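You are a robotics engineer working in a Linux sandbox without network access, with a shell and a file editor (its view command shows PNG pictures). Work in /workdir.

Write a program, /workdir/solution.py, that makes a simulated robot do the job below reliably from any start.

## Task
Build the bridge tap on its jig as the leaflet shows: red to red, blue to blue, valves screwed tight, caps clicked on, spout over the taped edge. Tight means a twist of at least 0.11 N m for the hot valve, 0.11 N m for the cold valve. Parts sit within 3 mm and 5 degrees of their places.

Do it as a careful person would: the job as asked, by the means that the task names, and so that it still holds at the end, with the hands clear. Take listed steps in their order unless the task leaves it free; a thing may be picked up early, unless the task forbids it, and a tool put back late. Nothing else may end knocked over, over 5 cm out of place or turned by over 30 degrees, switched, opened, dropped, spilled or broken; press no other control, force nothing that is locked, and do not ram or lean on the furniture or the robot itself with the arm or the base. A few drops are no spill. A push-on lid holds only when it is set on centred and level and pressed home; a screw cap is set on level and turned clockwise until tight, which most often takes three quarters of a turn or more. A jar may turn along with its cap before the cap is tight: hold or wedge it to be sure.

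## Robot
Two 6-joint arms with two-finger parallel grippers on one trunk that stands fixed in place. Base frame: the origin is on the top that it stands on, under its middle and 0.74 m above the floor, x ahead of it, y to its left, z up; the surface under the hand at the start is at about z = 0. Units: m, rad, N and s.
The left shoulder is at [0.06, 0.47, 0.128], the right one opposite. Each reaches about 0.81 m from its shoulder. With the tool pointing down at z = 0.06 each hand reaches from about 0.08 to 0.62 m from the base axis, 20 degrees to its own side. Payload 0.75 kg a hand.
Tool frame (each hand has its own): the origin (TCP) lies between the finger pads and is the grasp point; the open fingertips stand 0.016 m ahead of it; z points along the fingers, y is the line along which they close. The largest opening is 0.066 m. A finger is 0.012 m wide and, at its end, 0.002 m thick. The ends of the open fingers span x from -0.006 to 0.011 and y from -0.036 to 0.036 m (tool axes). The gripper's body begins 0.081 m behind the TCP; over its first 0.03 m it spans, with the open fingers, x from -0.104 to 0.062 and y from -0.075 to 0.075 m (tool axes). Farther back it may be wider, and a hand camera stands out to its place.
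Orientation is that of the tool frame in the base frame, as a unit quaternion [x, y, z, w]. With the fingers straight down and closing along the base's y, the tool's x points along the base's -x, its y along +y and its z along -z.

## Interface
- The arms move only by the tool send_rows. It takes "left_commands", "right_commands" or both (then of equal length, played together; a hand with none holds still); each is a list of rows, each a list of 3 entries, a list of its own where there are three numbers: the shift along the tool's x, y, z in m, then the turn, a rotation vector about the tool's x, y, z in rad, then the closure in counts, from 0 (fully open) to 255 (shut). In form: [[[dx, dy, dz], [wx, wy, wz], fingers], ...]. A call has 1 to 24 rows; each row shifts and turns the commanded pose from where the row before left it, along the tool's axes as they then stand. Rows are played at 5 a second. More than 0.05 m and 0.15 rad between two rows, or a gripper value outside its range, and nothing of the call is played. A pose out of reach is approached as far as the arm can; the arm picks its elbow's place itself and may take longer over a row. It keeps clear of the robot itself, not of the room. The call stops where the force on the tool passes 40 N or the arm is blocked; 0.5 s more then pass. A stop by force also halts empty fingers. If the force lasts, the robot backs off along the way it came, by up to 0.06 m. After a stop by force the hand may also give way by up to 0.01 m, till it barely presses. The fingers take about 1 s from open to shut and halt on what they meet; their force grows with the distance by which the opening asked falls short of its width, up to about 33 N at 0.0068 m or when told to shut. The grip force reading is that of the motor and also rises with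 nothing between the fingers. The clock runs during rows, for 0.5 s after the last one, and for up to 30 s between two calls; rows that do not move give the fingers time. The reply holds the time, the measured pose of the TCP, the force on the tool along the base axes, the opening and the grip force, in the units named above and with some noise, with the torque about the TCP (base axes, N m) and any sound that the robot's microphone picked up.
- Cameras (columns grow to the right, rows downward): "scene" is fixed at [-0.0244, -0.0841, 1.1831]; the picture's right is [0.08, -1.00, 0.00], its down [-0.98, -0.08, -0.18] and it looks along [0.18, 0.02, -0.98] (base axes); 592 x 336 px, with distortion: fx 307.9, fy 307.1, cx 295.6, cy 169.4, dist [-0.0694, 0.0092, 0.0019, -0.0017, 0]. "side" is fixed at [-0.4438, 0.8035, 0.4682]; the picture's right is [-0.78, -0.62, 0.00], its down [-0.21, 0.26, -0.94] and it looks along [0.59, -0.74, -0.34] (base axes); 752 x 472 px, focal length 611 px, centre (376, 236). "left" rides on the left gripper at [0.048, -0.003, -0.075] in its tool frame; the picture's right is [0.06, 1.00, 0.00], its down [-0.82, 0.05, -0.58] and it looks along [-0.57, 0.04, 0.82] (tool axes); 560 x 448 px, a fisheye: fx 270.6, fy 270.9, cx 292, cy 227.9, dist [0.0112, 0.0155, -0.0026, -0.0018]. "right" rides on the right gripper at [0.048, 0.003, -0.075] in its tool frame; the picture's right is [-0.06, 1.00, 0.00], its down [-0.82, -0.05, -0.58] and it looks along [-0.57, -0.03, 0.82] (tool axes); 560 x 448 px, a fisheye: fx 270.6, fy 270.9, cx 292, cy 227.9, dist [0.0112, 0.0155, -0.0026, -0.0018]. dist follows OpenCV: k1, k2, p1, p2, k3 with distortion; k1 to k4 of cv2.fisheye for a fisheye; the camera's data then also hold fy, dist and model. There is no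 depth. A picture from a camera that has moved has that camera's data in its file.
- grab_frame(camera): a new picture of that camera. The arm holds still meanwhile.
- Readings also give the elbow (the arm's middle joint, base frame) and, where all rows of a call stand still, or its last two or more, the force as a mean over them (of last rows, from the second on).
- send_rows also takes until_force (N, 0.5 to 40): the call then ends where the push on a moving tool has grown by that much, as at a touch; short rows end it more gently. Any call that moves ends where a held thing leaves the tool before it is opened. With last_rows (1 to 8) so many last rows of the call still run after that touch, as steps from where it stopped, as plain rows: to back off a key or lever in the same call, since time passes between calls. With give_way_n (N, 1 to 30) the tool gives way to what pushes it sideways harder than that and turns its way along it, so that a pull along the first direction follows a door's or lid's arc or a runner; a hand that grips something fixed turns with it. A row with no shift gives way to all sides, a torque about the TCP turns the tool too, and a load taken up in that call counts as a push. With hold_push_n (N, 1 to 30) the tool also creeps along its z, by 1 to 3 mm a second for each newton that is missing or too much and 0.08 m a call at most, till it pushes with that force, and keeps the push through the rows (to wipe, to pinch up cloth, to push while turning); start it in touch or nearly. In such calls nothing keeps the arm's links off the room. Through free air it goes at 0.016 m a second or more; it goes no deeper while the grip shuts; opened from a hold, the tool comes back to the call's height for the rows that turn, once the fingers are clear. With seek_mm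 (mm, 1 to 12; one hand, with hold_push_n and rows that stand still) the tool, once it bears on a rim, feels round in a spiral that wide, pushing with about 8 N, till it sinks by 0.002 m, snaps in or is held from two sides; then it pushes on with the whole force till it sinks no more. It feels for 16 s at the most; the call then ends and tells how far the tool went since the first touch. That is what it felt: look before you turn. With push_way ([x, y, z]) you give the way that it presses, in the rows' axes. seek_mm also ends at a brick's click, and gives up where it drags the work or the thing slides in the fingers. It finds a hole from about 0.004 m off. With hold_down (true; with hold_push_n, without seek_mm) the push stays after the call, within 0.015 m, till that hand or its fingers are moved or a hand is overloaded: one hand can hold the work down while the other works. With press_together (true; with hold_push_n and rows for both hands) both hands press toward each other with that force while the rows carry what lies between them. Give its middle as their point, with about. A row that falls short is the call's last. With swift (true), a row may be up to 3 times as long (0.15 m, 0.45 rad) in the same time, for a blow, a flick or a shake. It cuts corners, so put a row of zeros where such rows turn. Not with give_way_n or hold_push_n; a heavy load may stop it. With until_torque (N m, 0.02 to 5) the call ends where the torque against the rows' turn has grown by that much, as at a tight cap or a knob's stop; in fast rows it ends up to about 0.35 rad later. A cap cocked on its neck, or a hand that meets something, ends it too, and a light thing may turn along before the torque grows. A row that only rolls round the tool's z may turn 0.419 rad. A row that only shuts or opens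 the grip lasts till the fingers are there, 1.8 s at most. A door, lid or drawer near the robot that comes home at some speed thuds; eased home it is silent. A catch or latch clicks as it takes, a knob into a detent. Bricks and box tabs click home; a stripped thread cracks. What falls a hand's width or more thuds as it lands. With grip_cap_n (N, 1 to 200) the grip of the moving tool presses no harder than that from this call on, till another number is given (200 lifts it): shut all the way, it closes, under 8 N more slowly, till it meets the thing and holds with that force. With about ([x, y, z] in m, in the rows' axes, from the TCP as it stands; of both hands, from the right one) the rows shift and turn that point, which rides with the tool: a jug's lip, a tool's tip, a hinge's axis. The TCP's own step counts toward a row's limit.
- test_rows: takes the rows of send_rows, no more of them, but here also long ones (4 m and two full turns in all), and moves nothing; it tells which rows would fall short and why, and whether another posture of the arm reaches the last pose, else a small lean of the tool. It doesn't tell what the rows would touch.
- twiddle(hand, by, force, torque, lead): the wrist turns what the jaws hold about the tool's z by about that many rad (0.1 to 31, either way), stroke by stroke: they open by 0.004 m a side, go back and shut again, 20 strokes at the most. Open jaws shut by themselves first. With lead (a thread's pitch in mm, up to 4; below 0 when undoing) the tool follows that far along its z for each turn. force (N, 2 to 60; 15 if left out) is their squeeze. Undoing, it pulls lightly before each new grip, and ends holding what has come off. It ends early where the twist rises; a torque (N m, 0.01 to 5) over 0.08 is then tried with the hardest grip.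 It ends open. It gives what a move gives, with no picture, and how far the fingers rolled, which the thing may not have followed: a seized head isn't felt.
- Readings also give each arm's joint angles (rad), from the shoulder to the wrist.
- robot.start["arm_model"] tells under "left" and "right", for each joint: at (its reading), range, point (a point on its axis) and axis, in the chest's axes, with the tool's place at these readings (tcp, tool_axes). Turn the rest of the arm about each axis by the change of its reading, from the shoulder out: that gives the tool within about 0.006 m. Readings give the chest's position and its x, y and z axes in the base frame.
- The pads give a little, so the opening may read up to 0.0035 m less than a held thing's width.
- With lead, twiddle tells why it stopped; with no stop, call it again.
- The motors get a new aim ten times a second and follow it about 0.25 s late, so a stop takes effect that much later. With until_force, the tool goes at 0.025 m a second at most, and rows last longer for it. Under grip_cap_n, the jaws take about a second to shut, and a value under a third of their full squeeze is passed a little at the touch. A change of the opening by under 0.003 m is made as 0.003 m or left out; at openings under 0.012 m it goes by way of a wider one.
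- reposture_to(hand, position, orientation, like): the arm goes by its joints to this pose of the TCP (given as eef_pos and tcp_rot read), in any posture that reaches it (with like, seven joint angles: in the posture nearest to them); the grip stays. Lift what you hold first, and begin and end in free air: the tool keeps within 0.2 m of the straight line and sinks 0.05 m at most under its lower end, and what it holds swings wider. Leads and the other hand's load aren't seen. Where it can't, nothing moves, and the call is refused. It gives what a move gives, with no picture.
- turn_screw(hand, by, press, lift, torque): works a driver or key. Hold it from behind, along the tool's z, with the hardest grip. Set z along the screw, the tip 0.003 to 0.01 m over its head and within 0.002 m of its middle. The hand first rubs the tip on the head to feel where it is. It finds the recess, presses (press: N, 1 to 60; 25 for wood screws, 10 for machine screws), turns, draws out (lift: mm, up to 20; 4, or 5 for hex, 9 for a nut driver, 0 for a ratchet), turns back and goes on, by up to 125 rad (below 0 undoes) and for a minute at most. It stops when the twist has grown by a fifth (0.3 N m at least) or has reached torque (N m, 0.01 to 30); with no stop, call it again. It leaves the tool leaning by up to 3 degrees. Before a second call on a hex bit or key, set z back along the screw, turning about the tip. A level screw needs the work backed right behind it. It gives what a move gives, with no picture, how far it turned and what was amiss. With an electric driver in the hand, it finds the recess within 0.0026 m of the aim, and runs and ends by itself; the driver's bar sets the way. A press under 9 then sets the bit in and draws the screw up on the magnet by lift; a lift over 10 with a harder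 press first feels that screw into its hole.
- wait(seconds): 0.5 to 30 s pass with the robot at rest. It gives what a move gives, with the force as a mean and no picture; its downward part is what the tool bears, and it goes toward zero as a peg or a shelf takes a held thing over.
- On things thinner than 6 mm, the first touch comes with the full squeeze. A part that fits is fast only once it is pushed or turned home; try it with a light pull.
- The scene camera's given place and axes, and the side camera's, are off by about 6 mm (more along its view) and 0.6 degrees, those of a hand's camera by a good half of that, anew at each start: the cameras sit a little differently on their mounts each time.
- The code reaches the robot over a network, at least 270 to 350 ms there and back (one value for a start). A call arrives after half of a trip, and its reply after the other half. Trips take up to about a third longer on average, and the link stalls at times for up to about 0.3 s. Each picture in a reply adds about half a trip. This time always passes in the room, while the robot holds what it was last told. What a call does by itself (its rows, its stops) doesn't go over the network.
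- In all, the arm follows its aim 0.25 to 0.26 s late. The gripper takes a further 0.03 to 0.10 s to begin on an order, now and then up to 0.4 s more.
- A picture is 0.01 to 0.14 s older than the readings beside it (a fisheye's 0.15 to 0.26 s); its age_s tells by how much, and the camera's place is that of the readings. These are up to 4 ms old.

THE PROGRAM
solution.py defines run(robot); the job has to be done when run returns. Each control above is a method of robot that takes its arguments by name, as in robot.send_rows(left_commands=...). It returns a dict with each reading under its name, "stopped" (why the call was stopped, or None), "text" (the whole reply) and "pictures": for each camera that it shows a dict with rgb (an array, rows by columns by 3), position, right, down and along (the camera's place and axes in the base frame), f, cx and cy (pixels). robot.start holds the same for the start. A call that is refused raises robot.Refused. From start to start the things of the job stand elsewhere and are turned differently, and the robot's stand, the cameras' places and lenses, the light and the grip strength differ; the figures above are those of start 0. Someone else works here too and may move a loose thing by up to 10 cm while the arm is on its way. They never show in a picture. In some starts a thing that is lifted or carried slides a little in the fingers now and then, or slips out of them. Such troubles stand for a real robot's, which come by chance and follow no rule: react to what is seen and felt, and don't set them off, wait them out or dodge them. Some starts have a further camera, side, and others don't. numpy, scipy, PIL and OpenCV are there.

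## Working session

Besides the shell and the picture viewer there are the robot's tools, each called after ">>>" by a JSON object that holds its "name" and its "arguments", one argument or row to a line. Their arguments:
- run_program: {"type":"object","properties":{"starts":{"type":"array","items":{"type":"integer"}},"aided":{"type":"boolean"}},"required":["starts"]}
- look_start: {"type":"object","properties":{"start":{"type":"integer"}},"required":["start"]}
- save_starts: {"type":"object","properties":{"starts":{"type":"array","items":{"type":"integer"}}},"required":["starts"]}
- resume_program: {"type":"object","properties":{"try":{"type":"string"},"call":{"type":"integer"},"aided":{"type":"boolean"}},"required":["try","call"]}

Start 0 reads:
time: 0.0
left_eef_pos: [0.2723, 0.1008, 0.2919]
left_tcp_rot: [0.001, 1.0, 0.004, -0.003]
left_contact_force: [0.1, 0.2, -0.5]
left_wrist_torque: [0.05, 0.02, 0.0]
left_grip_width: 0.066
left_gripper_force: 0.0
left_joint angles: [1.049, 0.291, 0.0, 0.962, 0.0, 1.899, 1.047]
left_elbow: [0.131, 0.3461, 0.398]
right_eef_pos: [0.3204, -0.151, 0.2456]
right_tcp_rot: [-0.001, 1.0, -0.004, -0.004]
right_contact_force: [-0.1, -0.2, 0.5]
right_wrist_torque: [0.02, 0.03, -0.02]
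right_grip_width: 0.066
right_gripper_force: 0.1
right_joint angles: [0.885, 0.194, 0.0, 1.264, 0.002, 1.698, 0.883]
right_elbow: [0.1331, -0.3801, 0.411]
chest position: [-0.0, -0.0, 0.1281]
chest axes: [[1.0, -0.0002, 0.0], [0.0002, 1.0, 0.0], [0.0, 0.0, 1.0]]
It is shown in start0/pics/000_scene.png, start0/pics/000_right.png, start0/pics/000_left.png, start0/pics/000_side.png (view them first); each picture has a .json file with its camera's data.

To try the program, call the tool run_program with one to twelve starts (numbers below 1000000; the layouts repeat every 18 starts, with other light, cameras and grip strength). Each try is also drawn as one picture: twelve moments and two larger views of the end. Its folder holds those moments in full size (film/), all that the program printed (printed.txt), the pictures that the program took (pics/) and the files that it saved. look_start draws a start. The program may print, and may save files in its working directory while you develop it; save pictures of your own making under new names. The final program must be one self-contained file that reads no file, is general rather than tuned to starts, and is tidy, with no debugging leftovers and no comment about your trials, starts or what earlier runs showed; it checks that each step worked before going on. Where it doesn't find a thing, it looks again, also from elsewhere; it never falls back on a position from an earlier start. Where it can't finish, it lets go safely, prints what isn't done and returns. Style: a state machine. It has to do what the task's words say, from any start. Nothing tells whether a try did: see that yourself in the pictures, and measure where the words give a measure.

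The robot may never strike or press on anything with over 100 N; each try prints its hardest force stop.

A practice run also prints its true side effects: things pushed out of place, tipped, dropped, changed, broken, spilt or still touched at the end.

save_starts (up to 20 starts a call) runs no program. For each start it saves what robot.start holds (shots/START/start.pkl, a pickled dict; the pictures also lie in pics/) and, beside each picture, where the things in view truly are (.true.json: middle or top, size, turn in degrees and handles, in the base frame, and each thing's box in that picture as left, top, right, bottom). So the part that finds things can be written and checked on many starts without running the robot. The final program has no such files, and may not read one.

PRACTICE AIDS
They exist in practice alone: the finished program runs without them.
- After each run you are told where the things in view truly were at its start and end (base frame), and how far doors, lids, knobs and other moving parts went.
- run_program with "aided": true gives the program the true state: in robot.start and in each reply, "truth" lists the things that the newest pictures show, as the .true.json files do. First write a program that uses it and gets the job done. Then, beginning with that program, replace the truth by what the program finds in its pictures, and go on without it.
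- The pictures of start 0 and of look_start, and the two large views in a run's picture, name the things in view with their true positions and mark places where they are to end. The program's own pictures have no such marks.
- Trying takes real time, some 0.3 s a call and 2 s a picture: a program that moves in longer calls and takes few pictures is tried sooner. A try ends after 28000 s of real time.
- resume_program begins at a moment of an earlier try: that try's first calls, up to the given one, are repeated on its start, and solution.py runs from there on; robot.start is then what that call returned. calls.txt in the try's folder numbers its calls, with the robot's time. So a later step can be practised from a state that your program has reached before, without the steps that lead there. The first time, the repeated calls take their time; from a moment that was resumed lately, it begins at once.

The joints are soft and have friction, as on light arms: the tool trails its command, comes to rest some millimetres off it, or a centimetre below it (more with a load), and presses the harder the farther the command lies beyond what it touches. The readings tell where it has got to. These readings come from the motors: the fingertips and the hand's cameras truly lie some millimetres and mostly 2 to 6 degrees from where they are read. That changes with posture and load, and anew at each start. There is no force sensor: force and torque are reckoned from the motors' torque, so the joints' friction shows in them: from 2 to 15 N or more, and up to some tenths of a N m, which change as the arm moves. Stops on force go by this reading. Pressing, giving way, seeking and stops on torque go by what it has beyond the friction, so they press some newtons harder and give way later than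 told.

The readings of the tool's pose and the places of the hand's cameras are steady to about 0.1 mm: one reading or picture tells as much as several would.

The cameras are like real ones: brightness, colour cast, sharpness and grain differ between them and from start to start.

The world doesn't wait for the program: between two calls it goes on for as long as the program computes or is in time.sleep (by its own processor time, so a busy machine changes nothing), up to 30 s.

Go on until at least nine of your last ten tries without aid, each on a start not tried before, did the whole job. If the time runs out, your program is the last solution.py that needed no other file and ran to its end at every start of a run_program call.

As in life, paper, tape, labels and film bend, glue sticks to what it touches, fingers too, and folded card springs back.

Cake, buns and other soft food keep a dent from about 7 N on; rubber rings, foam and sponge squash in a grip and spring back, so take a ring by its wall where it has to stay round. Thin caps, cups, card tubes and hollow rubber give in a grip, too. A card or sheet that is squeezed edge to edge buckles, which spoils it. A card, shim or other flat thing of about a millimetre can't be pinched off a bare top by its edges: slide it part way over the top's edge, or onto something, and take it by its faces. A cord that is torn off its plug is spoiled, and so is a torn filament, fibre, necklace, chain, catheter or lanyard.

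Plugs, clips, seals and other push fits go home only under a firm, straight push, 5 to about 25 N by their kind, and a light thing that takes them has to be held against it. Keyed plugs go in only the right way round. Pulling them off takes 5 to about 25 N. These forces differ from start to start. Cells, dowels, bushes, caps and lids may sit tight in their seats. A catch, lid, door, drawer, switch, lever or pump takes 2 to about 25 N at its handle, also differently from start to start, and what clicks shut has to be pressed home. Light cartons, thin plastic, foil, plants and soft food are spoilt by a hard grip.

```bash
cd /workdir; ls -laR . | head -50; cat start0/pics/*.json; nproc; free -g; python3 -V; pip list 2>/dev/null
```

```text
.:
total 16
drwxr-xr-x  4 agent agent 4096 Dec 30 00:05 .
drwxr-xr-x 22 root  root  4096 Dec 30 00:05 ..
drwxr-xr-x  2 agent agent 4096 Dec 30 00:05 pics
drwxr-xr-x  3 agent agent 4096 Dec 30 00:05 start0

./pics:
total 8
drwxr-xr-x 2 agent agent 4096 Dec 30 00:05 .
drwxr-xr-x 4 agent agent 4096 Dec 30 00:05 ..

./start0:
total 12
drwxr-xr-x 3 agent agent 4096 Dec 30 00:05 .
drwxr-xr-x 4 agent agent 4096 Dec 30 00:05 ..
drwxr-xr-x 2 agent agent 4096 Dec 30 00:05 pics

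./start0/pics:
total 1644
drwxr-xr-x 2 agent agent   4096 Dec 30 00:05 .
drwxr-xr-x 3 agent agent   4096 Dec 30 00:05 ..
-rw-r--r-- 1 agent agent    271 Jan  1  1970 000_left.json
-rw-r--r-- 1 agent agent 382685 Jan  1  1970 000_left.png
-rw-r--r-- 1 agent agent    278 Jan  1  1970 000_right.json
-rw-r--r-- 1 agent agent 377176 Jan  1  1970 000_right.png
-rw-r--r-- 1 agent agent    278 Jan  1  1970 000_scene.json
-rw-r--r-- 1 agent agent 318850 Jan  1  1970 000_scene.png
-rw-r--r-- 1 agent agent    198 Jan  1  1970 000_side.json
-rw-r--r-- 1 agent agent 570790 Jan  1  1970 000_side.png
{"position": [0.2258, 0.097, 0.3673], "right": [-0.0566, 0.9984, 0.01], "down": [0.8199, 0.0407, 0.571], "along": [0.5696, 0.0405, -0.8209], "f": 270.6, "cx": 292.0, "cy": 227.9, "fy": 270.9, "dist": [0.0112, 0.0155, -0.0026, -0.0018], "model": "fisheye", "age_s": 0.205}{"position": [0.2722, -0.1467, 0.3194], "right": [0.0602, 0.9982, -0.0085], "down": [0.8214, -0.0446, 0.5686], "along": [0.5671, -0.0412, -0.8226], "f": 270.6, "cx": 292.0, "cy": 227.9, "fy": 270.9, "dist": [0.0112, 0.0155, -0.0026, -0.0018], "model": "fisheye", "age_s": 0.192}{"position": [-0.0244, -0.0841, 1.1831], "right": [0.084, -0.9965, 0.0], "down": [-0.9801, -0.0826, -0.1803], "along": [0.1796, 0.0151, -0.9836], "f": 307.9, "cx": 295.6, "cy": 169.4, "fy": 307.1, "dist": [-0.0694, 0.0092, 0.0019, -0.0017, 0], "model": "radial", "age_s": 0.042}{"position": [-0.4438, 0.8035, 0.4682], "right": [-0.7832, -0.6218, 0.0], "down": [-0.209, 0.2633, -0.9418], "along": [0.5856, -0.7376, -0.3362], "f": 611.1, "cx": 376.0, "cy": 236.0, "age_s": 0.04}2
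               total        used        free      shared  buff/cache   available
Mem:               3           0           3           0           0           3
Swap:              0           0           0
Python 3.13.15
```

View /workdir/start0/pics/000_scene.png

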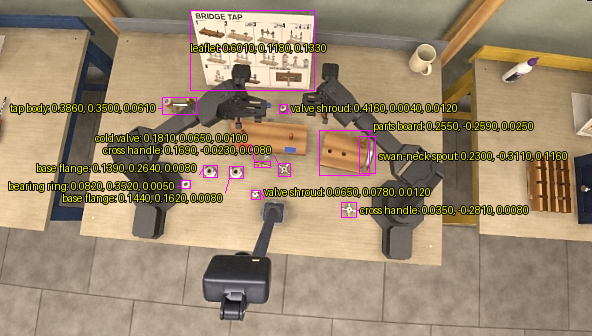

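View /workdir/start0/pics/000_right.png

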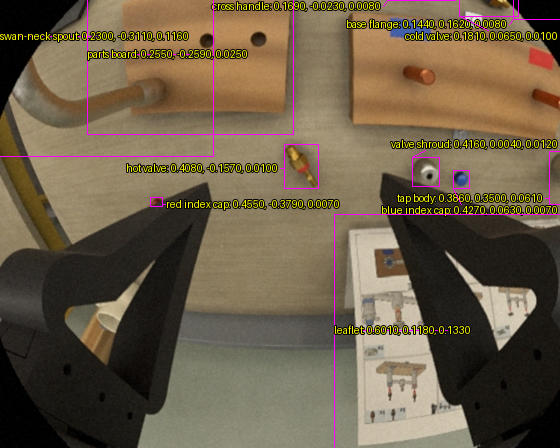

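View /workdir/start0/pics/000_left.png

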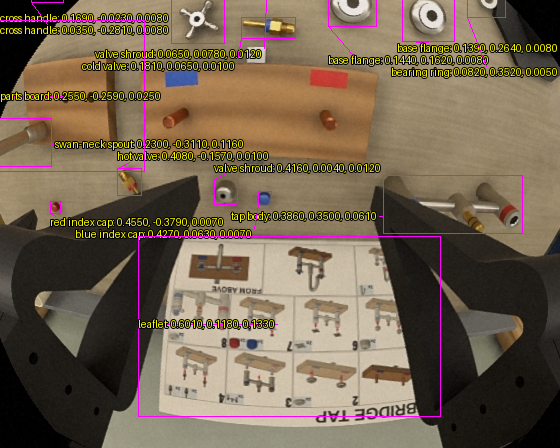

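View /workdir/start0/pics/000_side.png

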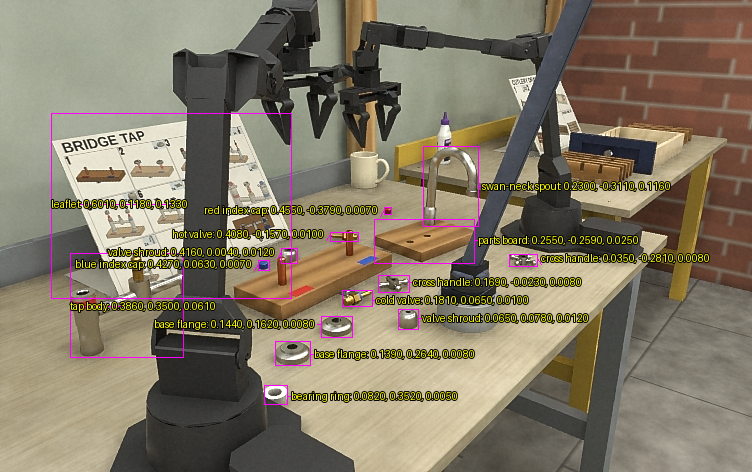

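>>> {"name": "save_starts", "arguments": {
  "starts": [0,1,2,3,4,5,6,7,8,9,10,11,12,13,14,15,16,17]
}}

```text
shots/0: start.pkl, pics/000_scene.true.json, pics/000_right.true.json, pics/000_left.true.json, pics/000_side.true.json
shots/1: start.pkl, pics/000_scene.true.json, pics/000_right.true.json, pics/000_left.true.json, pics/000_side.true.json
shots/2: start.pkl, pics/000_scene.true.json, pics/000_right.true.json, pics/000_left.true.json, pics/000_side.true.json
shots/3: start.pkl, pics/000_scene.true.json, pics/000_right.true.json, pics/000_left.true.json, pics/000_side.true.json
shots/4: start.pkl, pics/000_scene.true.json, pics/000_right.true.json, pics/000_left.true.json, pics/000_side.true.json
shots/5: start.pkl, pics/000_scene.true.json, pics/000_right.true.json, pics/000_left.true.json, pics/000_side.true.json
shots/6: start.pkl, pics/000_scene.true.json, pics/000_right.true.json, pics/000_left.true.json, pics/000_side.true.json
shots/7: start.pkl, pics/000_scene.true.json, pics/000_right.true.json, pics/000_left.true.json, pics/000_side.true.json
shots/8: start.pkl, pics/000_scene.true.json, pics/000_right.true.json, pics/000_left.true.json, pics/000_side.true.json
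shots/9: start.pkl, pics/000_scene.true.json, pics/000_right.true.json, pics/000_left.true.json, pics/000_side.true.json
shots/10: start.pkl, pics/000_scene.true.json, pics/000_right.true.json, pics/000_left.true.json, pics/000_side.true.json
shots/11: start.pkl, pics/000_scene.true.json, pics/000_right.true.json, pics/000_left.true.json, pics/000_side.true.json
shots/12: start.pkl, pics/000_scene.true.json, pics/000_right.true.json, pics/000_left.true.json, pics/000_side.true.json
shots/13: start.pkl, pics/000_scene.true.json, pics/000_right.true.json, pics/000_left.true.json, pics/000_side.true.json
shots/14: start.pkl, pics/000_scene.true.json, pics/000_right.true.json, pics/000_left.true.json, pics/000_side.true.json
shots/15: start.pkl, pics/000_scene.true.json, pics/000_right.true.json, pics/000_left.true.json, pics/000_side.true.json
shots/16: start.pkl, pics/000_scene.true.json, pics/000_right.true.json, pics/000_left.true.json, pics/000_side.true.json
shots/17: start.pkl, pics/000_scene.true.json, pics/000_right.true.json, pics/000_left.true.json, pics/000_side.true.json
```

```bash
cd /workdir; python3 -c "
import pickle,numpy as np
s=pickle.load(open('shots/0/start.pkl','rb'))
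for k,v in s.items():
    if k=='pictures':
        for c,p in v.items(): print(c,{a:(b.shape if a=='rgb' else b) for a,b in p.items()})
    else: print(k,':',v)
"
python3 - <<'E'
import json,glob
for s in range(18):
    th={}
    print('--',s)
    seen=[]
    for f in sorted(glob.glob(f'/workdir/shots/{s}/pics/*.true.json')):
        for t in json.load(open(f))['things']:
            k=(t['name'],tuple(t['centre']))
            if k not in seen:
                seen.append(k); th[k]=t
    for k in sorted(seen):
        t=th[k]
        if s<4 or t['name'] in('tap body','parts board','swan-neck spout','leaflet') or 'jig' in t['name']:
            print(t['name'],t['centre'],t['size'],t['yaw'],t['tilt'],t['foot_top_z'],{a:b for a,b in t.items() if a not in('name','centre','size','yaw','tilt','foot_top_z','box')})
E
python3 -c "
import sys,pkgutil
print(sorted(m.name for m in pkgutil.iter_modules() if 'site-packages' in str(m.module_finder)))"
```

```text
stopped : None
text : time: 0.0
left_eef_pos: [0.2723, 0.1008, 0.2919]
left_tcp_rot: [0.001, 1.0, 0.004, -0.003]
left_contact_force: [0.1, 0.2, -0.5]
left_wrist_torque: [0.05, 0.02, 0.0]
left_grip_width: 0.066
left_gripper_force: 0.0
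left_joint angles: [1.049, 0.291, 0.0, 0.962, 0.0, 1.899, 1.047]
left_elbow: [0.131, 0.3461, 0.398]
right_eef_pos: [0.3204, -0.151, 0.2456]
right_tcp_rot: [-0.001, 1.0, -0.004, -0.004]
right_contact_force: [-0.1, -0.2, 0.5]
right_wrist_torque: [0.02, 0.03, -0.02]
right_grip_width: 0.066
right_gripper_force: 0.1
right_joint angles: [0.885, 0.194, 0.0, 1.264, 0.002, 1.698, 0.883]
right_elbow: [0.1331, -0.3801, 0.411]
chest position: [-0.0, -0.0, 0.1281]
chest axes: [[1.0, -0.0002, 0.0], [0.0002, 1.0, 0.0], [0.0, 0.0, 1.0]]
time : 0.0
left_eef_pos : [0.2723, 0.1008, 0.2919]
left_tcp_rot : [0.001, 1.0, 0.004, -0.003]
left_contact_force : [0.1, 0.2, -0.5]
left_wrist_torque : [0.05, 0.02, 0.0]
left_grip_width : 0.066
left_gripper_force : 0.0
left_joint angles : [1.049, 0.291, 0.0, 0.962, 0.0, 1.899, 1.047]
left_elbow : [0.131, 0.3461, 0.398]
right_eef_pos : [0.3204, -0.151, 0.2456]
right_tcp_rot : [-0.001, 1.0, -0.004, -0.004]
right_contact_force : [-0.1, -0.2, 0.5]
right_wrist_torque : [0.02, 0.03, -0.02]
right_grip_width : 0.066
right_gripper_force : 0.1
right_joint angles : [0.885, 0.194, 0.0, 1.264, 0.002, 1.698, 0.883]
right_elbow : [0.1331, -0.3801, 0.411]
chest position : [-0.0, -0.0, 0.1281]
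chest axes : [[1.0, -0.0002, 0.0], [0.0002, 1.0, 0.0], [0.0, 0.0, 1.0]]
scene {'position': array([-0.0244, -0.0841,  1.1831]), 'right': array([ 0.084 , -0.9965,  0.    ]), 'down': array([-0.9801, -0.0826, -0.1803]), 'along': array([ 0.1796,  0.0151, -0.9836]), 'f': 307.9, 'cx': 295.6, 'cy': 169.4, 'fy': 307.1, 'dist': array([-0.0694,  0.0092,  0.0019, -0.0017,  0.    ]), 'model': 'radial', 'age_s': 0.042, 'rgb': (336, 592, 3)}
right {'position': array([ 0.2722, -0.1467,  0.3194]), 'right': array([ 0.0602,  0.9982, -0.0085]), 'down': array([ 0.8214, -0.0446,  0.5686]), 'along': array([ 0.5671, -0.0412, -0.8226]), 'f': 270.6, 'cx': 292.0, 'cy': 227.9, 'fy': 270.9, 'dist': array([ 0.0112,  0.0155, -0.0026, -0.0018]), 'model': 'fisheye', 'age_s': 0.192, 'rgb': (448, 560, 3)}
left {'position': array([0.2258, 0.097 , 0.3673]), 'right': array([-0.0566,  0.9984,  0.01  ]), 'down': array([0.8199, 0.0407, 0.571 ]), 'along': array([ 0.5696,  0.0405, -0.8209]), 'f': 270.6, 'cx': 292.0, 'cy': 227.9, 'fy': 270.9, 'dist': array([ 0.0112,  0.0155, -0.0026, -0.0018]), 'model': 'fisheye', 'age_s': 0.205, 'rgb': (448, 560, 3)}
side {'position': array([-0.4438,  0.8035,  0.4682]), 'right': array([-0.7832, -0.6218,  0.    ]), 'down': array([-0.209 ,  0.2633, -0.9418]), 'along': array([ 0.5856, -0.7376, -0.3362]), 'f': 611.1, 'cx': 376.0, 'cy': 236.0, 'age_s': 0.04, 'rgb': (472, 752, 3)}
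arm_model : {'left': {'at': [1.04912, 0.29112, 0.0, 0.96237, 0.00035, 1.89927, 1.04702], 'range': [[-3.05433, 3.05433], [-1.81514, 1.22173], [0.0, 0.0], [0.03491, 3.10669], [-3.05433, 3.05433], [-1.8326, 2.19911], [-3.05433, 3.05433]], 'point': [[0.06, 0.47, -0.048], [0.06, 0.47, 0.0], [0.06, 0.47, 0.0], [0.1313, 0.3459, 0.2703], [0.226, 0.1811, 0.3327], [0.2734, 0.0987, 0.3639], [0.2728, 0.0997, 0.2591]], 'axis': [[0.0, 0.0, -1.0], [0.867, 0.4983, 0.0], [0.0, 0.0, 0.0], [0.867, 0.4983, 0.0], [-0.4735, 0.8238, -0.3119], [0.8671, 0.4982, -0.0004], [0.0059, -0.0096, 0.9999]], 'slides': [False, False, False, False, False, False, False], 'tcp': [0.2723, 0.1007, 0.1641], 'tool_axes': [[-1.0, 0.0015, 0.0052], [0.0015, 1.0, 0.0095], [-0.0051, 0.0096, -0.9999]]}, 'right': {'at': [0.88575, 0.19303, 0.0, 1.26309, 0.00157, 1.69733, 0.88331], 'range': [[-3.05433, 3.05433], [-1.81514, 1.22173], [0.0, 0.0], [0.03491, 3.10669], [-3.05433, 3.05433], [-1.8326, 2.19911], [-3.05433, 3.05433]], 'point': [[0.06, -0.47, -0.048], [0.06, -0.47, 0.0], [0.06, -0.47, 0.0], [0.1334, -0.3802, 0.283], [0.2591, -0.2263, 0.3059], [0.322, -0.1494, 0.3173], [0.3211, -0.1503, 0.2126]], 'axis': [[0.0, 0.0, 1.0], [-0.7744, 0.6328, 0.0], [0.0, 0.0, 0.0], [-0.7744, 0.6328, 0.0], [0.6286, 0.7693, 0.1144], [-0.7745, 0.6326, 0.0016], [-0.0089, -0.0082, -0.9999]], 'slides': [False, False, False, False, False, False, False], 'tcp': [0.3203, -0.151, 0.1176], 'tool_axes': [[-1.0, -0.0017, 0.0081], [-0.0018, 1.0, -0.0082], [-0.0081, -0.0082, -0.9999]]}}
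-- 0
base flange [0.139, 0.264, 0.008] [0.05, 0.05, 0.016] 154.0 0 [0.0, 0.016] {}
base flange [0.144, 0.162, 0.008] [0.05, 0.05, 0.016] -130.0 0 [0.0, 0.016] {}
bearing ring [0.082, 0.352, 0.005] [0.031, 0.031, 0.009] -122.0 0 [0.0, 0.009] {}
blue index cap [0.427, 0.063, 0.007] [0.019, 0.019, 0.014] -105.0 0 [0.0, 0.014] {}
cold valve [0.181, 0.065, 0.01] [0.019, 0.022, 0.062] -98.0 90 [0.0, 0.019] {}
cross handle [0.035, -0.281, 0.008] [0.058, 0.058, 0.016] -93.0 0 [0.0, 0.016] {}
cross handle [0.169, -0.023, 0.008] [0.058, 0.058, 0.016] 148.0 0 [0.0, 0.016] {}
hot valve [0.408, -0.157, 0.01] [0.019, 0.022, 0.062] 30.0 90 [0.0, 0.019] {}
leaflet [0.601, 0.118, 0.133] [0.42, 0.193, 0.265] -88.0 0 [0.0, 0.265] {}
parts board [0.255, -0.259, 0.025] [0.19, 0.14, 0.05] -97.0 0 [0.0, 0.05] {}
red index cap [0.455, -0.379, 0.007] [0.019, 0.019, 0.014] -109.0 0 [0.0, 0.014] {}
swan-neck spout [0.23, -0.311, 0.116] [0.029, 0.137, 0.193] -97.0 3 [0.017, 0.216] {}
tap body [0.386, 0.35, 0.061] [0.212, 0.032, 0.122] -87.0 0 [0.0, 0.122] {}
valve shroud [0.065, 0.078, 0.012] [0.032, 0.032, 0.023] 46.0 0 [0.0, 0.023] {}
valve shroud [0.416, 0.004, 0.012] [0.032, 0.032, 0.023] -153.0 0 [0.0, 0.023] {}
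-- 1
base flange [0.094, 0.309, 0.008] [0.05, 0.05, 0.016] -166.0 0 [0.0, 0.016] {}
base flange [0.11, 0.228, 0.008] [0.05, 0.05, 0.016] 43.0 0 [0.0, 0.016] {}
bearing ring [0.015, 0.127, 0.005] [0.031, 0.031, 0.009] -149.0 0 [0.0, 0.009] {}
blue index cap [0.139, -0.287, 0.007] [0.019, 0.019, 0.014] 44.0 0 [0.0, 0.014] {}
cold valve [0.423, -0.485, 0.01] [0.019, 0.022, 0.062] 175.0 90 [0.0, 0.019] {}
cross handle [0.023, -0.287, 0.008] [0.058, 0.058, 0.016] -113.0 0 [0.0, 0.016] {}
cross handle [0.169, -0.352, 0.008] [0.058, 0.058, 0.016] -167.0 0 [0.0, 0.016] {}
hot valve [0.367, -0.17, 0.01] [0.019, 0.022, 0.062] -177.0 90 [0.0, 0.019] {}
mug [0.6, -0.65, 0.048] [0.116, 0.078, 0.095] -160.0 0 [0.0, 0.095] {'handles': [[0.549, -0.668, 0.056]]}
parts board [0.33, -0.34, 0.025] [0.19, 0.14, 0.05] -90.0 0 [0.0, 0.05] {}
red index cap [0.134, 0.035, 0.007] [0.019, 0.019, 0.014] 23.0 0 [0.0, 0.014] {}
swan-neck spout [0.312, -0.395, 0.116] [0.029, 0.137, 0.193] -90.0 3 [0.017, 0.216] {}
tap body [0.278, 0.263, 0.061] [0.212, 0.032, 0.122] -105.0 0 [0.0, 0.122] {}
valve shroud [0.379, -0.091, 0.012] [0.032, 0.032, 0.023] -111.0 0 [0.0, 0.023] {}
valve shroud [0.403, 0.275, 0.012] [0.032, 0.032, 0.023] -37.0 0 [0.0, 0.023] {}
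-- 2
base flange [0.149, 0.098, 0.008] [0.05, 0.05, 0.016] 16.0 0 [0.0, 0.016] {}
base flange [0.228, 0.306, 0.008] [0.05, 0.05, 0.016] 111.0 0 [0.0, 0.016] {}
bearing ring [0.053, -0.069, 0.005] [0.031, 0.031, 0.009] 114.0 0 [0.0, 0.009] {}
blue index cap [0.2, -0.246, 0.007] [0.019, 0.019, 0.014] -78.0 0 [0.0, 0.014] {}
cold valve [0.236, -0.092, 0.01] [0.019, 0.022, 0.062] -114.0 90 [0.0, 0.019] {}
cross handle [0.181, -0.323, 0.008] [0.058, 0.058, 0.016] 11.0 0 [0.0, 0.016] {}
cross handle [0.328, -0.259, 0.008] [0.058, 0.058, 0.016] 163.0 0 [0.0, 0.016] {}
hot valve [0.476, -0.048, 0.01] [0.019, 0.022, 0.062] -101.0 90 [0.0, 0.019] {}
leaflet [0.637, 0.172, 0.133] [0.42, 0.193, 0.265] -98.0 0 [0.0, 0.265] {}
parts board [0.51, -0.291, 0.025] [0.19, 0.14, 0.05] -100.0 0 [0.0, 0.05] {}
red index cap [0.238, 0.014, 0.007] [0.019, 0.019, 0.014] -167.0 0 [0.0, 0.014] {}
swan-neck spout [0.482, -0.342, 0.116] [0.029, 0.137, 0.193] -100.0 3 [0.017, 0.216] {}
tap body [0.299, 0.418, 0.061] [0.212, 0.032, 0.122] 7.0 0 [0.0, 0.122] {}
valve shroud [0.393, 0.205, 0.012] [0.032, 0.032, 0.023] -146.0 0 [0.0, 0.023] {}
valve shroud [0.473, 0.037, 0.012] [0.032, 0.032, 0.023] -166.0 0 [0.0, 0.023] {}
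-- 3
base flange [0.35, 0.369, 0.008] [0.05, 0.05, 0.016] 18.0 0 [0.0, 0.016] {}
base flange [0.433, 0.072, 0.008] [0.05, 0.05, 0.016] 41.0 0 [0.0, 0.016] {}
bearing ring [0.131, -0.007, 0.005] [0.031, 0.031, 0.009] 8.0 0 [0.0, 0.009] {}
blue index cap [0.252, -0.306, 0.007] [0.019, 0.019, 0.014] 144.0 0 [0.0, 0.014] {}
cold valve [0.565, -0.22, 0.01] [0.019, 0.022, 0.062] 95.0 90 [0.0, 0.019] {}
cross handle [0.059, -0.149, 0.008] [0.058, 0.058, 0.016] 20.0 0 [0.0, 0.016] {}
cross handle [0.245, -0.148, 0.008] [0.058, 0.058, 0.016] 45.0 0 [0.0, 0.016] {}
hot valve [0.119, 0.016, 0.011] [0.019, 0.022, 0.062] 110.0 82 [-0.002, 0.025] {}
leaflet [0.599, 0.083, 0.133] [0.42, 0.193, 0.265] -88.0 0 [0.0, 0.265] {}
parts board [0.376, -0.183, 0.025] [0.19, 0.14, 0.05] -87.0 0 [0.0, 0.05] {}
red index cap [0.175, -0.056, 0.007] [0.019, 0.019, 0.014] -157.0 0 [0.0, 0.014] {}
swan-neck spout [0.36, -0.239, 0.116] [0.029, 0.137, 0.193] -88.0 3 [0.017, 0.216] {}
tap body [0.163, 0.297, 0.061] [0.212, 0.032, 0.122] 8.0 0 [0.0, 0.122] {}
valve shroud [0.091, 0.229, 0.012] [0.032, 0.032, 0.023] 157.0 0 [0.0, 0.023] {}
valve shroud [0.293, 0.459, 0.012] [0.032, 0.032, 0.023] 138.0 0 [0.0, 0.023] {}
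-- 4
leaflet [0.583, 0.193, 0.133] [0.42, 0.193, 0.265] -90.0 0 [0.0, 0.265] {}
parts board [0.404, -0.236, 0.025] [0.19, 0.14, 0.05] -94.0 0 [0.0, 0.05] {}
swan-neck spout [0.382, -0.29, 0.116] [0.029, 0.137, 0.193] -94.0 3 [0.017, 0.216] {}
tap body [0.305, 0.384, 0.061] [0.212, 0.032, 0.122] -97.0 0 [0.0, 0.122] {}
-- 5
leaflet [0.654, 0.035, 0.133] [0.42, 0.193, 0.265] -92.0 0 [0.0, 0.265] {}
parts board [0.416, -0.282, 0.025] [0.19, 0.14, 0.05] -93.0 0 [0.0, 0.05] {}
swan-neck spout [0.395, -0.336, 0.116] [0.029, 0.137, 0.193] -94.0 3 [0.017, 0.216] {}
tap body [0.495, 0.411, 0.061] [0.212, 0.032, 0.122] 6.0 0 [0.0, 0.122] {}
-- 6
leaflet [0.604, -0.015, 0.133] [0.42, 0.193, 0.265] -91.0 0 [0.0, 0.265] {}
parts board [0.402, -0.244, 0.025] [0.19, 0.14, 0.05] -92.0 0 [0.0, 0.05] {}
swan-neck spout [0.382, -0.299, 0.116] [0.029, 0.137, 0.193] -92.0 3 [0.017, 0.216] {}
tap body [0.29, 0.417, 0.061] [0.212, 0.032, 0.122] 169.0 0 [0.0, 0.122] {}
-- 7
leaflet [0.591, 0.051, 0.133] [0.42, 0.193, 0.265] -91.0 0 [0.0, 0.265] {}
parts board [0.42, -0.36, 0.025] [0.19, 0.14, 0.05] -99.0 0 [0.0, 0.05] {}
swan-neck spout [0.393, -0.411, 0.116] [0.029, 0.137, 0.193] -100.0 3 [0.017, 0.216] {}
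tap body [0.025, 0.21, 0.061] [0.212, 0.032, 0.122] -72.0 0 [0.0, 0.122] {}
-- 8
parts board [0.395, -0.337, 0.025] [0.19, 0.14, 0.05] -89.0 0 [0.0, 0.05] {}
swan-neck spout [0.378, -0.392, 0.116] [0.029, 0.137, 0.193] -89.0 3 [0.017, 0.216] {}
tap body [0.405, 0.318, 0.061] [0.212, 0.032, 0.122] 81.0 0 [0.0, 0.122] {}
-- 9
leaflet [0.653, -0.043, 0.133] [0.42, 0.193, 0.265] -91.0 0 [0.0, 0.265] {}
parts board [0.405, -0.268, 0.025] [0.19, 0.14, 0.05] -86.0 0 [0.0, 0.05] {}
swan-neck spout [0.391, -0.324, 0.116] [0.029, 0.137, 0.193] -86.0 3 [0.017, 0.216] {}
tap body [0.312, 0.455, 0.061] [0.212, 0.032, 0.122] -85.0 0 [0.0, 0.122] {}
-- 10
leaflet [0.611, 0.085, 0.133] [0.42, 0.193, 0.265] -91.0 0 [0.0, 0.265] {}
parts board [0.353, -0.235, 0.025] [0.19, 0.14, 0.05] -92.0 0 [0.0, 0.05] {}
swan-neck spout [0.333, -0.289, 0.116] [0.029, 0.137, 0.193] -92.0 3 [0.017, 0.216] {}
tap body [0.339, 0.333, 0.061] [0.212, 0.032, 0.122] -169.0 0 [0.0, 0.122] {}
-- 11
parts board [0.437, -0.304, 0.025] [0.19, 0.14, 0.05] -85.0 0 [0.0, 0.05] {}
swan-neck spout [0.424, -0.361, 0.116] [0.029, 0.137, 0.193] -85.0 3 [0.017, 0.216] {}
tap body [0.416, 0.396, 0.061] [0.212, 0.032, 0.122] -111.0 0 [0.0, 0.122] {}
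-- 12
parts board [0.465, -0.317, 0.025] [0.19, 0.14, 0.05] -61.0 0 [0.0, 0.05] {}
swan-neck spout [0.476, -0.374, 0.116] [0.029, 0.137, 0.193] -61.0 3 [0.017, 0.216] {}
tap body [0.49, 0.089, 0.061] [0.212, 0.032, 0.122] -83.0 0 [0.0, 0.122] {}
-- 13
leaflet [0.635, 0.172, 0.133] [0.42, 0.193, 0.265] -94.0 0 [0.0, 0.265] {}
parts board [0.491, -0.297, 0.025] [0.19, 0.14, 0.05] -75.0 0 [0.0, 0.05] {}
swan-neck spout [0.487, -0.355, 0.116] [0.029, 0.137, 0.193] -76.0 3 [0.017, 0.216] {}
tap body [0.387, 0.279, 0.061] [0.212, 0.032, 0.122] 125.0 0 [0.0, 0.122] {}
-- 14
leaflet [0.644, 0.221, 0.133] [0.42, 0.193, 0.265] -87.0 0 [0.0, 0.265] {}
parts board [0.44, -0.2, 0.025] [0.19, 0.14, 0.05] -103.0 0 [0.0, 0.05] {}
swan-neck spout [0.41, -0.25, 0.116] [0.029, 0.137, 0.193] -103.0 3 [0.017, 0.216] {}
tap body [0.435, 0.297, 0.061] [0.212, 0.032, 0.122] -60.0 0 [0.0, 0.122] {}
-- 15
leaflet [0.625, 0.052, 0.133] [0.42, 0.193, 0.265] -80.0 0 [0.0, 0.265] {}
parts board [0.502, -0.287, 0.025] [0.19, 0.14, 0.05] -86.0 0 [0.0, 0.05] {}
swan-neck spout [0.488, -0.343, 0.116] [0.029, 0.137, 0.193] -86.0 3 [0.017, 0.216] {}
tap body [0.5, 0.407, 0.061] [0.212, 0.032, 0.122] -66.0 0 [0.0, 0.122] {}
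-- 16
leaflet [0.65, 0.172, 0.133] [0.42, 0.193, 0.265] -93.0 0 [0.0, 0.265] {}
parts board [0.43, -0.29, 0.025] [0.19, 0.14, 0.05] -90.0 0 [0.0, 0.05] {}
swan-neck spout [0.412, -0.345, 0.116] [0.029, 0.137, 0.193] -90.0 3 [0.017, 0.216] {}
tap body [0.432, 0.278, 0.061] [0.212, 0.032, 0.122] 128.0 0 [0.0, 0.122] {}
-- 17
leaflet [0.638, 0.054, 0.133] [0.42, 0.193, 0.265] -92.0 0 [0.0, 0.265] {}
parts board [0.503, -0.315, 0.025] [0.19, 0.14, 0.05] -124.0 0 [0.0, 0.05] {}
swan-neck spout [0.458, -0.351, 0.116] [0.029, 0.137, 0.193] -124.0 3 [0.017, 0.216] {}
tap body [0.508, 0.344, 0.061] [0.212, 0.032, 0.122] 10.0 0 [0.0, 0.122] {}
['OpenGL', 'PIL', 'absl', 'etils', 'fsspec', 'glfw', 'importlib_resources', 'mujoco', 'numpy', 'scipy', 'typing_extensions', 'zipp']
```

```bash
cd /workdir; mkdir -p my; python3 - <<'E'
import cv2,numpy as np
for g in range(2):
    ims=[cv2.imread(f'shots/{s}/pics/000_scene.png') for s in range(g*9,g*9+9)]
    for i,im in enumerate(ims): cv2.putText(im,str(g*9+i),(5,25),0,0.9,(0,0,255),2)
    print([i.shape for i in ims])
    cv2.imwrite(f'my/scenes{g}.png',np.vstack([np.hstack(ims[r*3:r*3+3]) for r in range(3)]))
E
```

```text
[(336, 592, 3), (336, 592, 3), (336, 592, 3), (336, 592, 3), (336, 592, 3), (336, 592, 3), (336, 592, 3), (336, 592, 3), (336, 592, 3)]
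[(336, 592, 3), (336, 592, 3), (336, 592, 3), (336, 592, 3), (336, 592, 3), (336, 592, 3), (336, 592, 3), (336, 592, 3), (336, 592, 3)]
```

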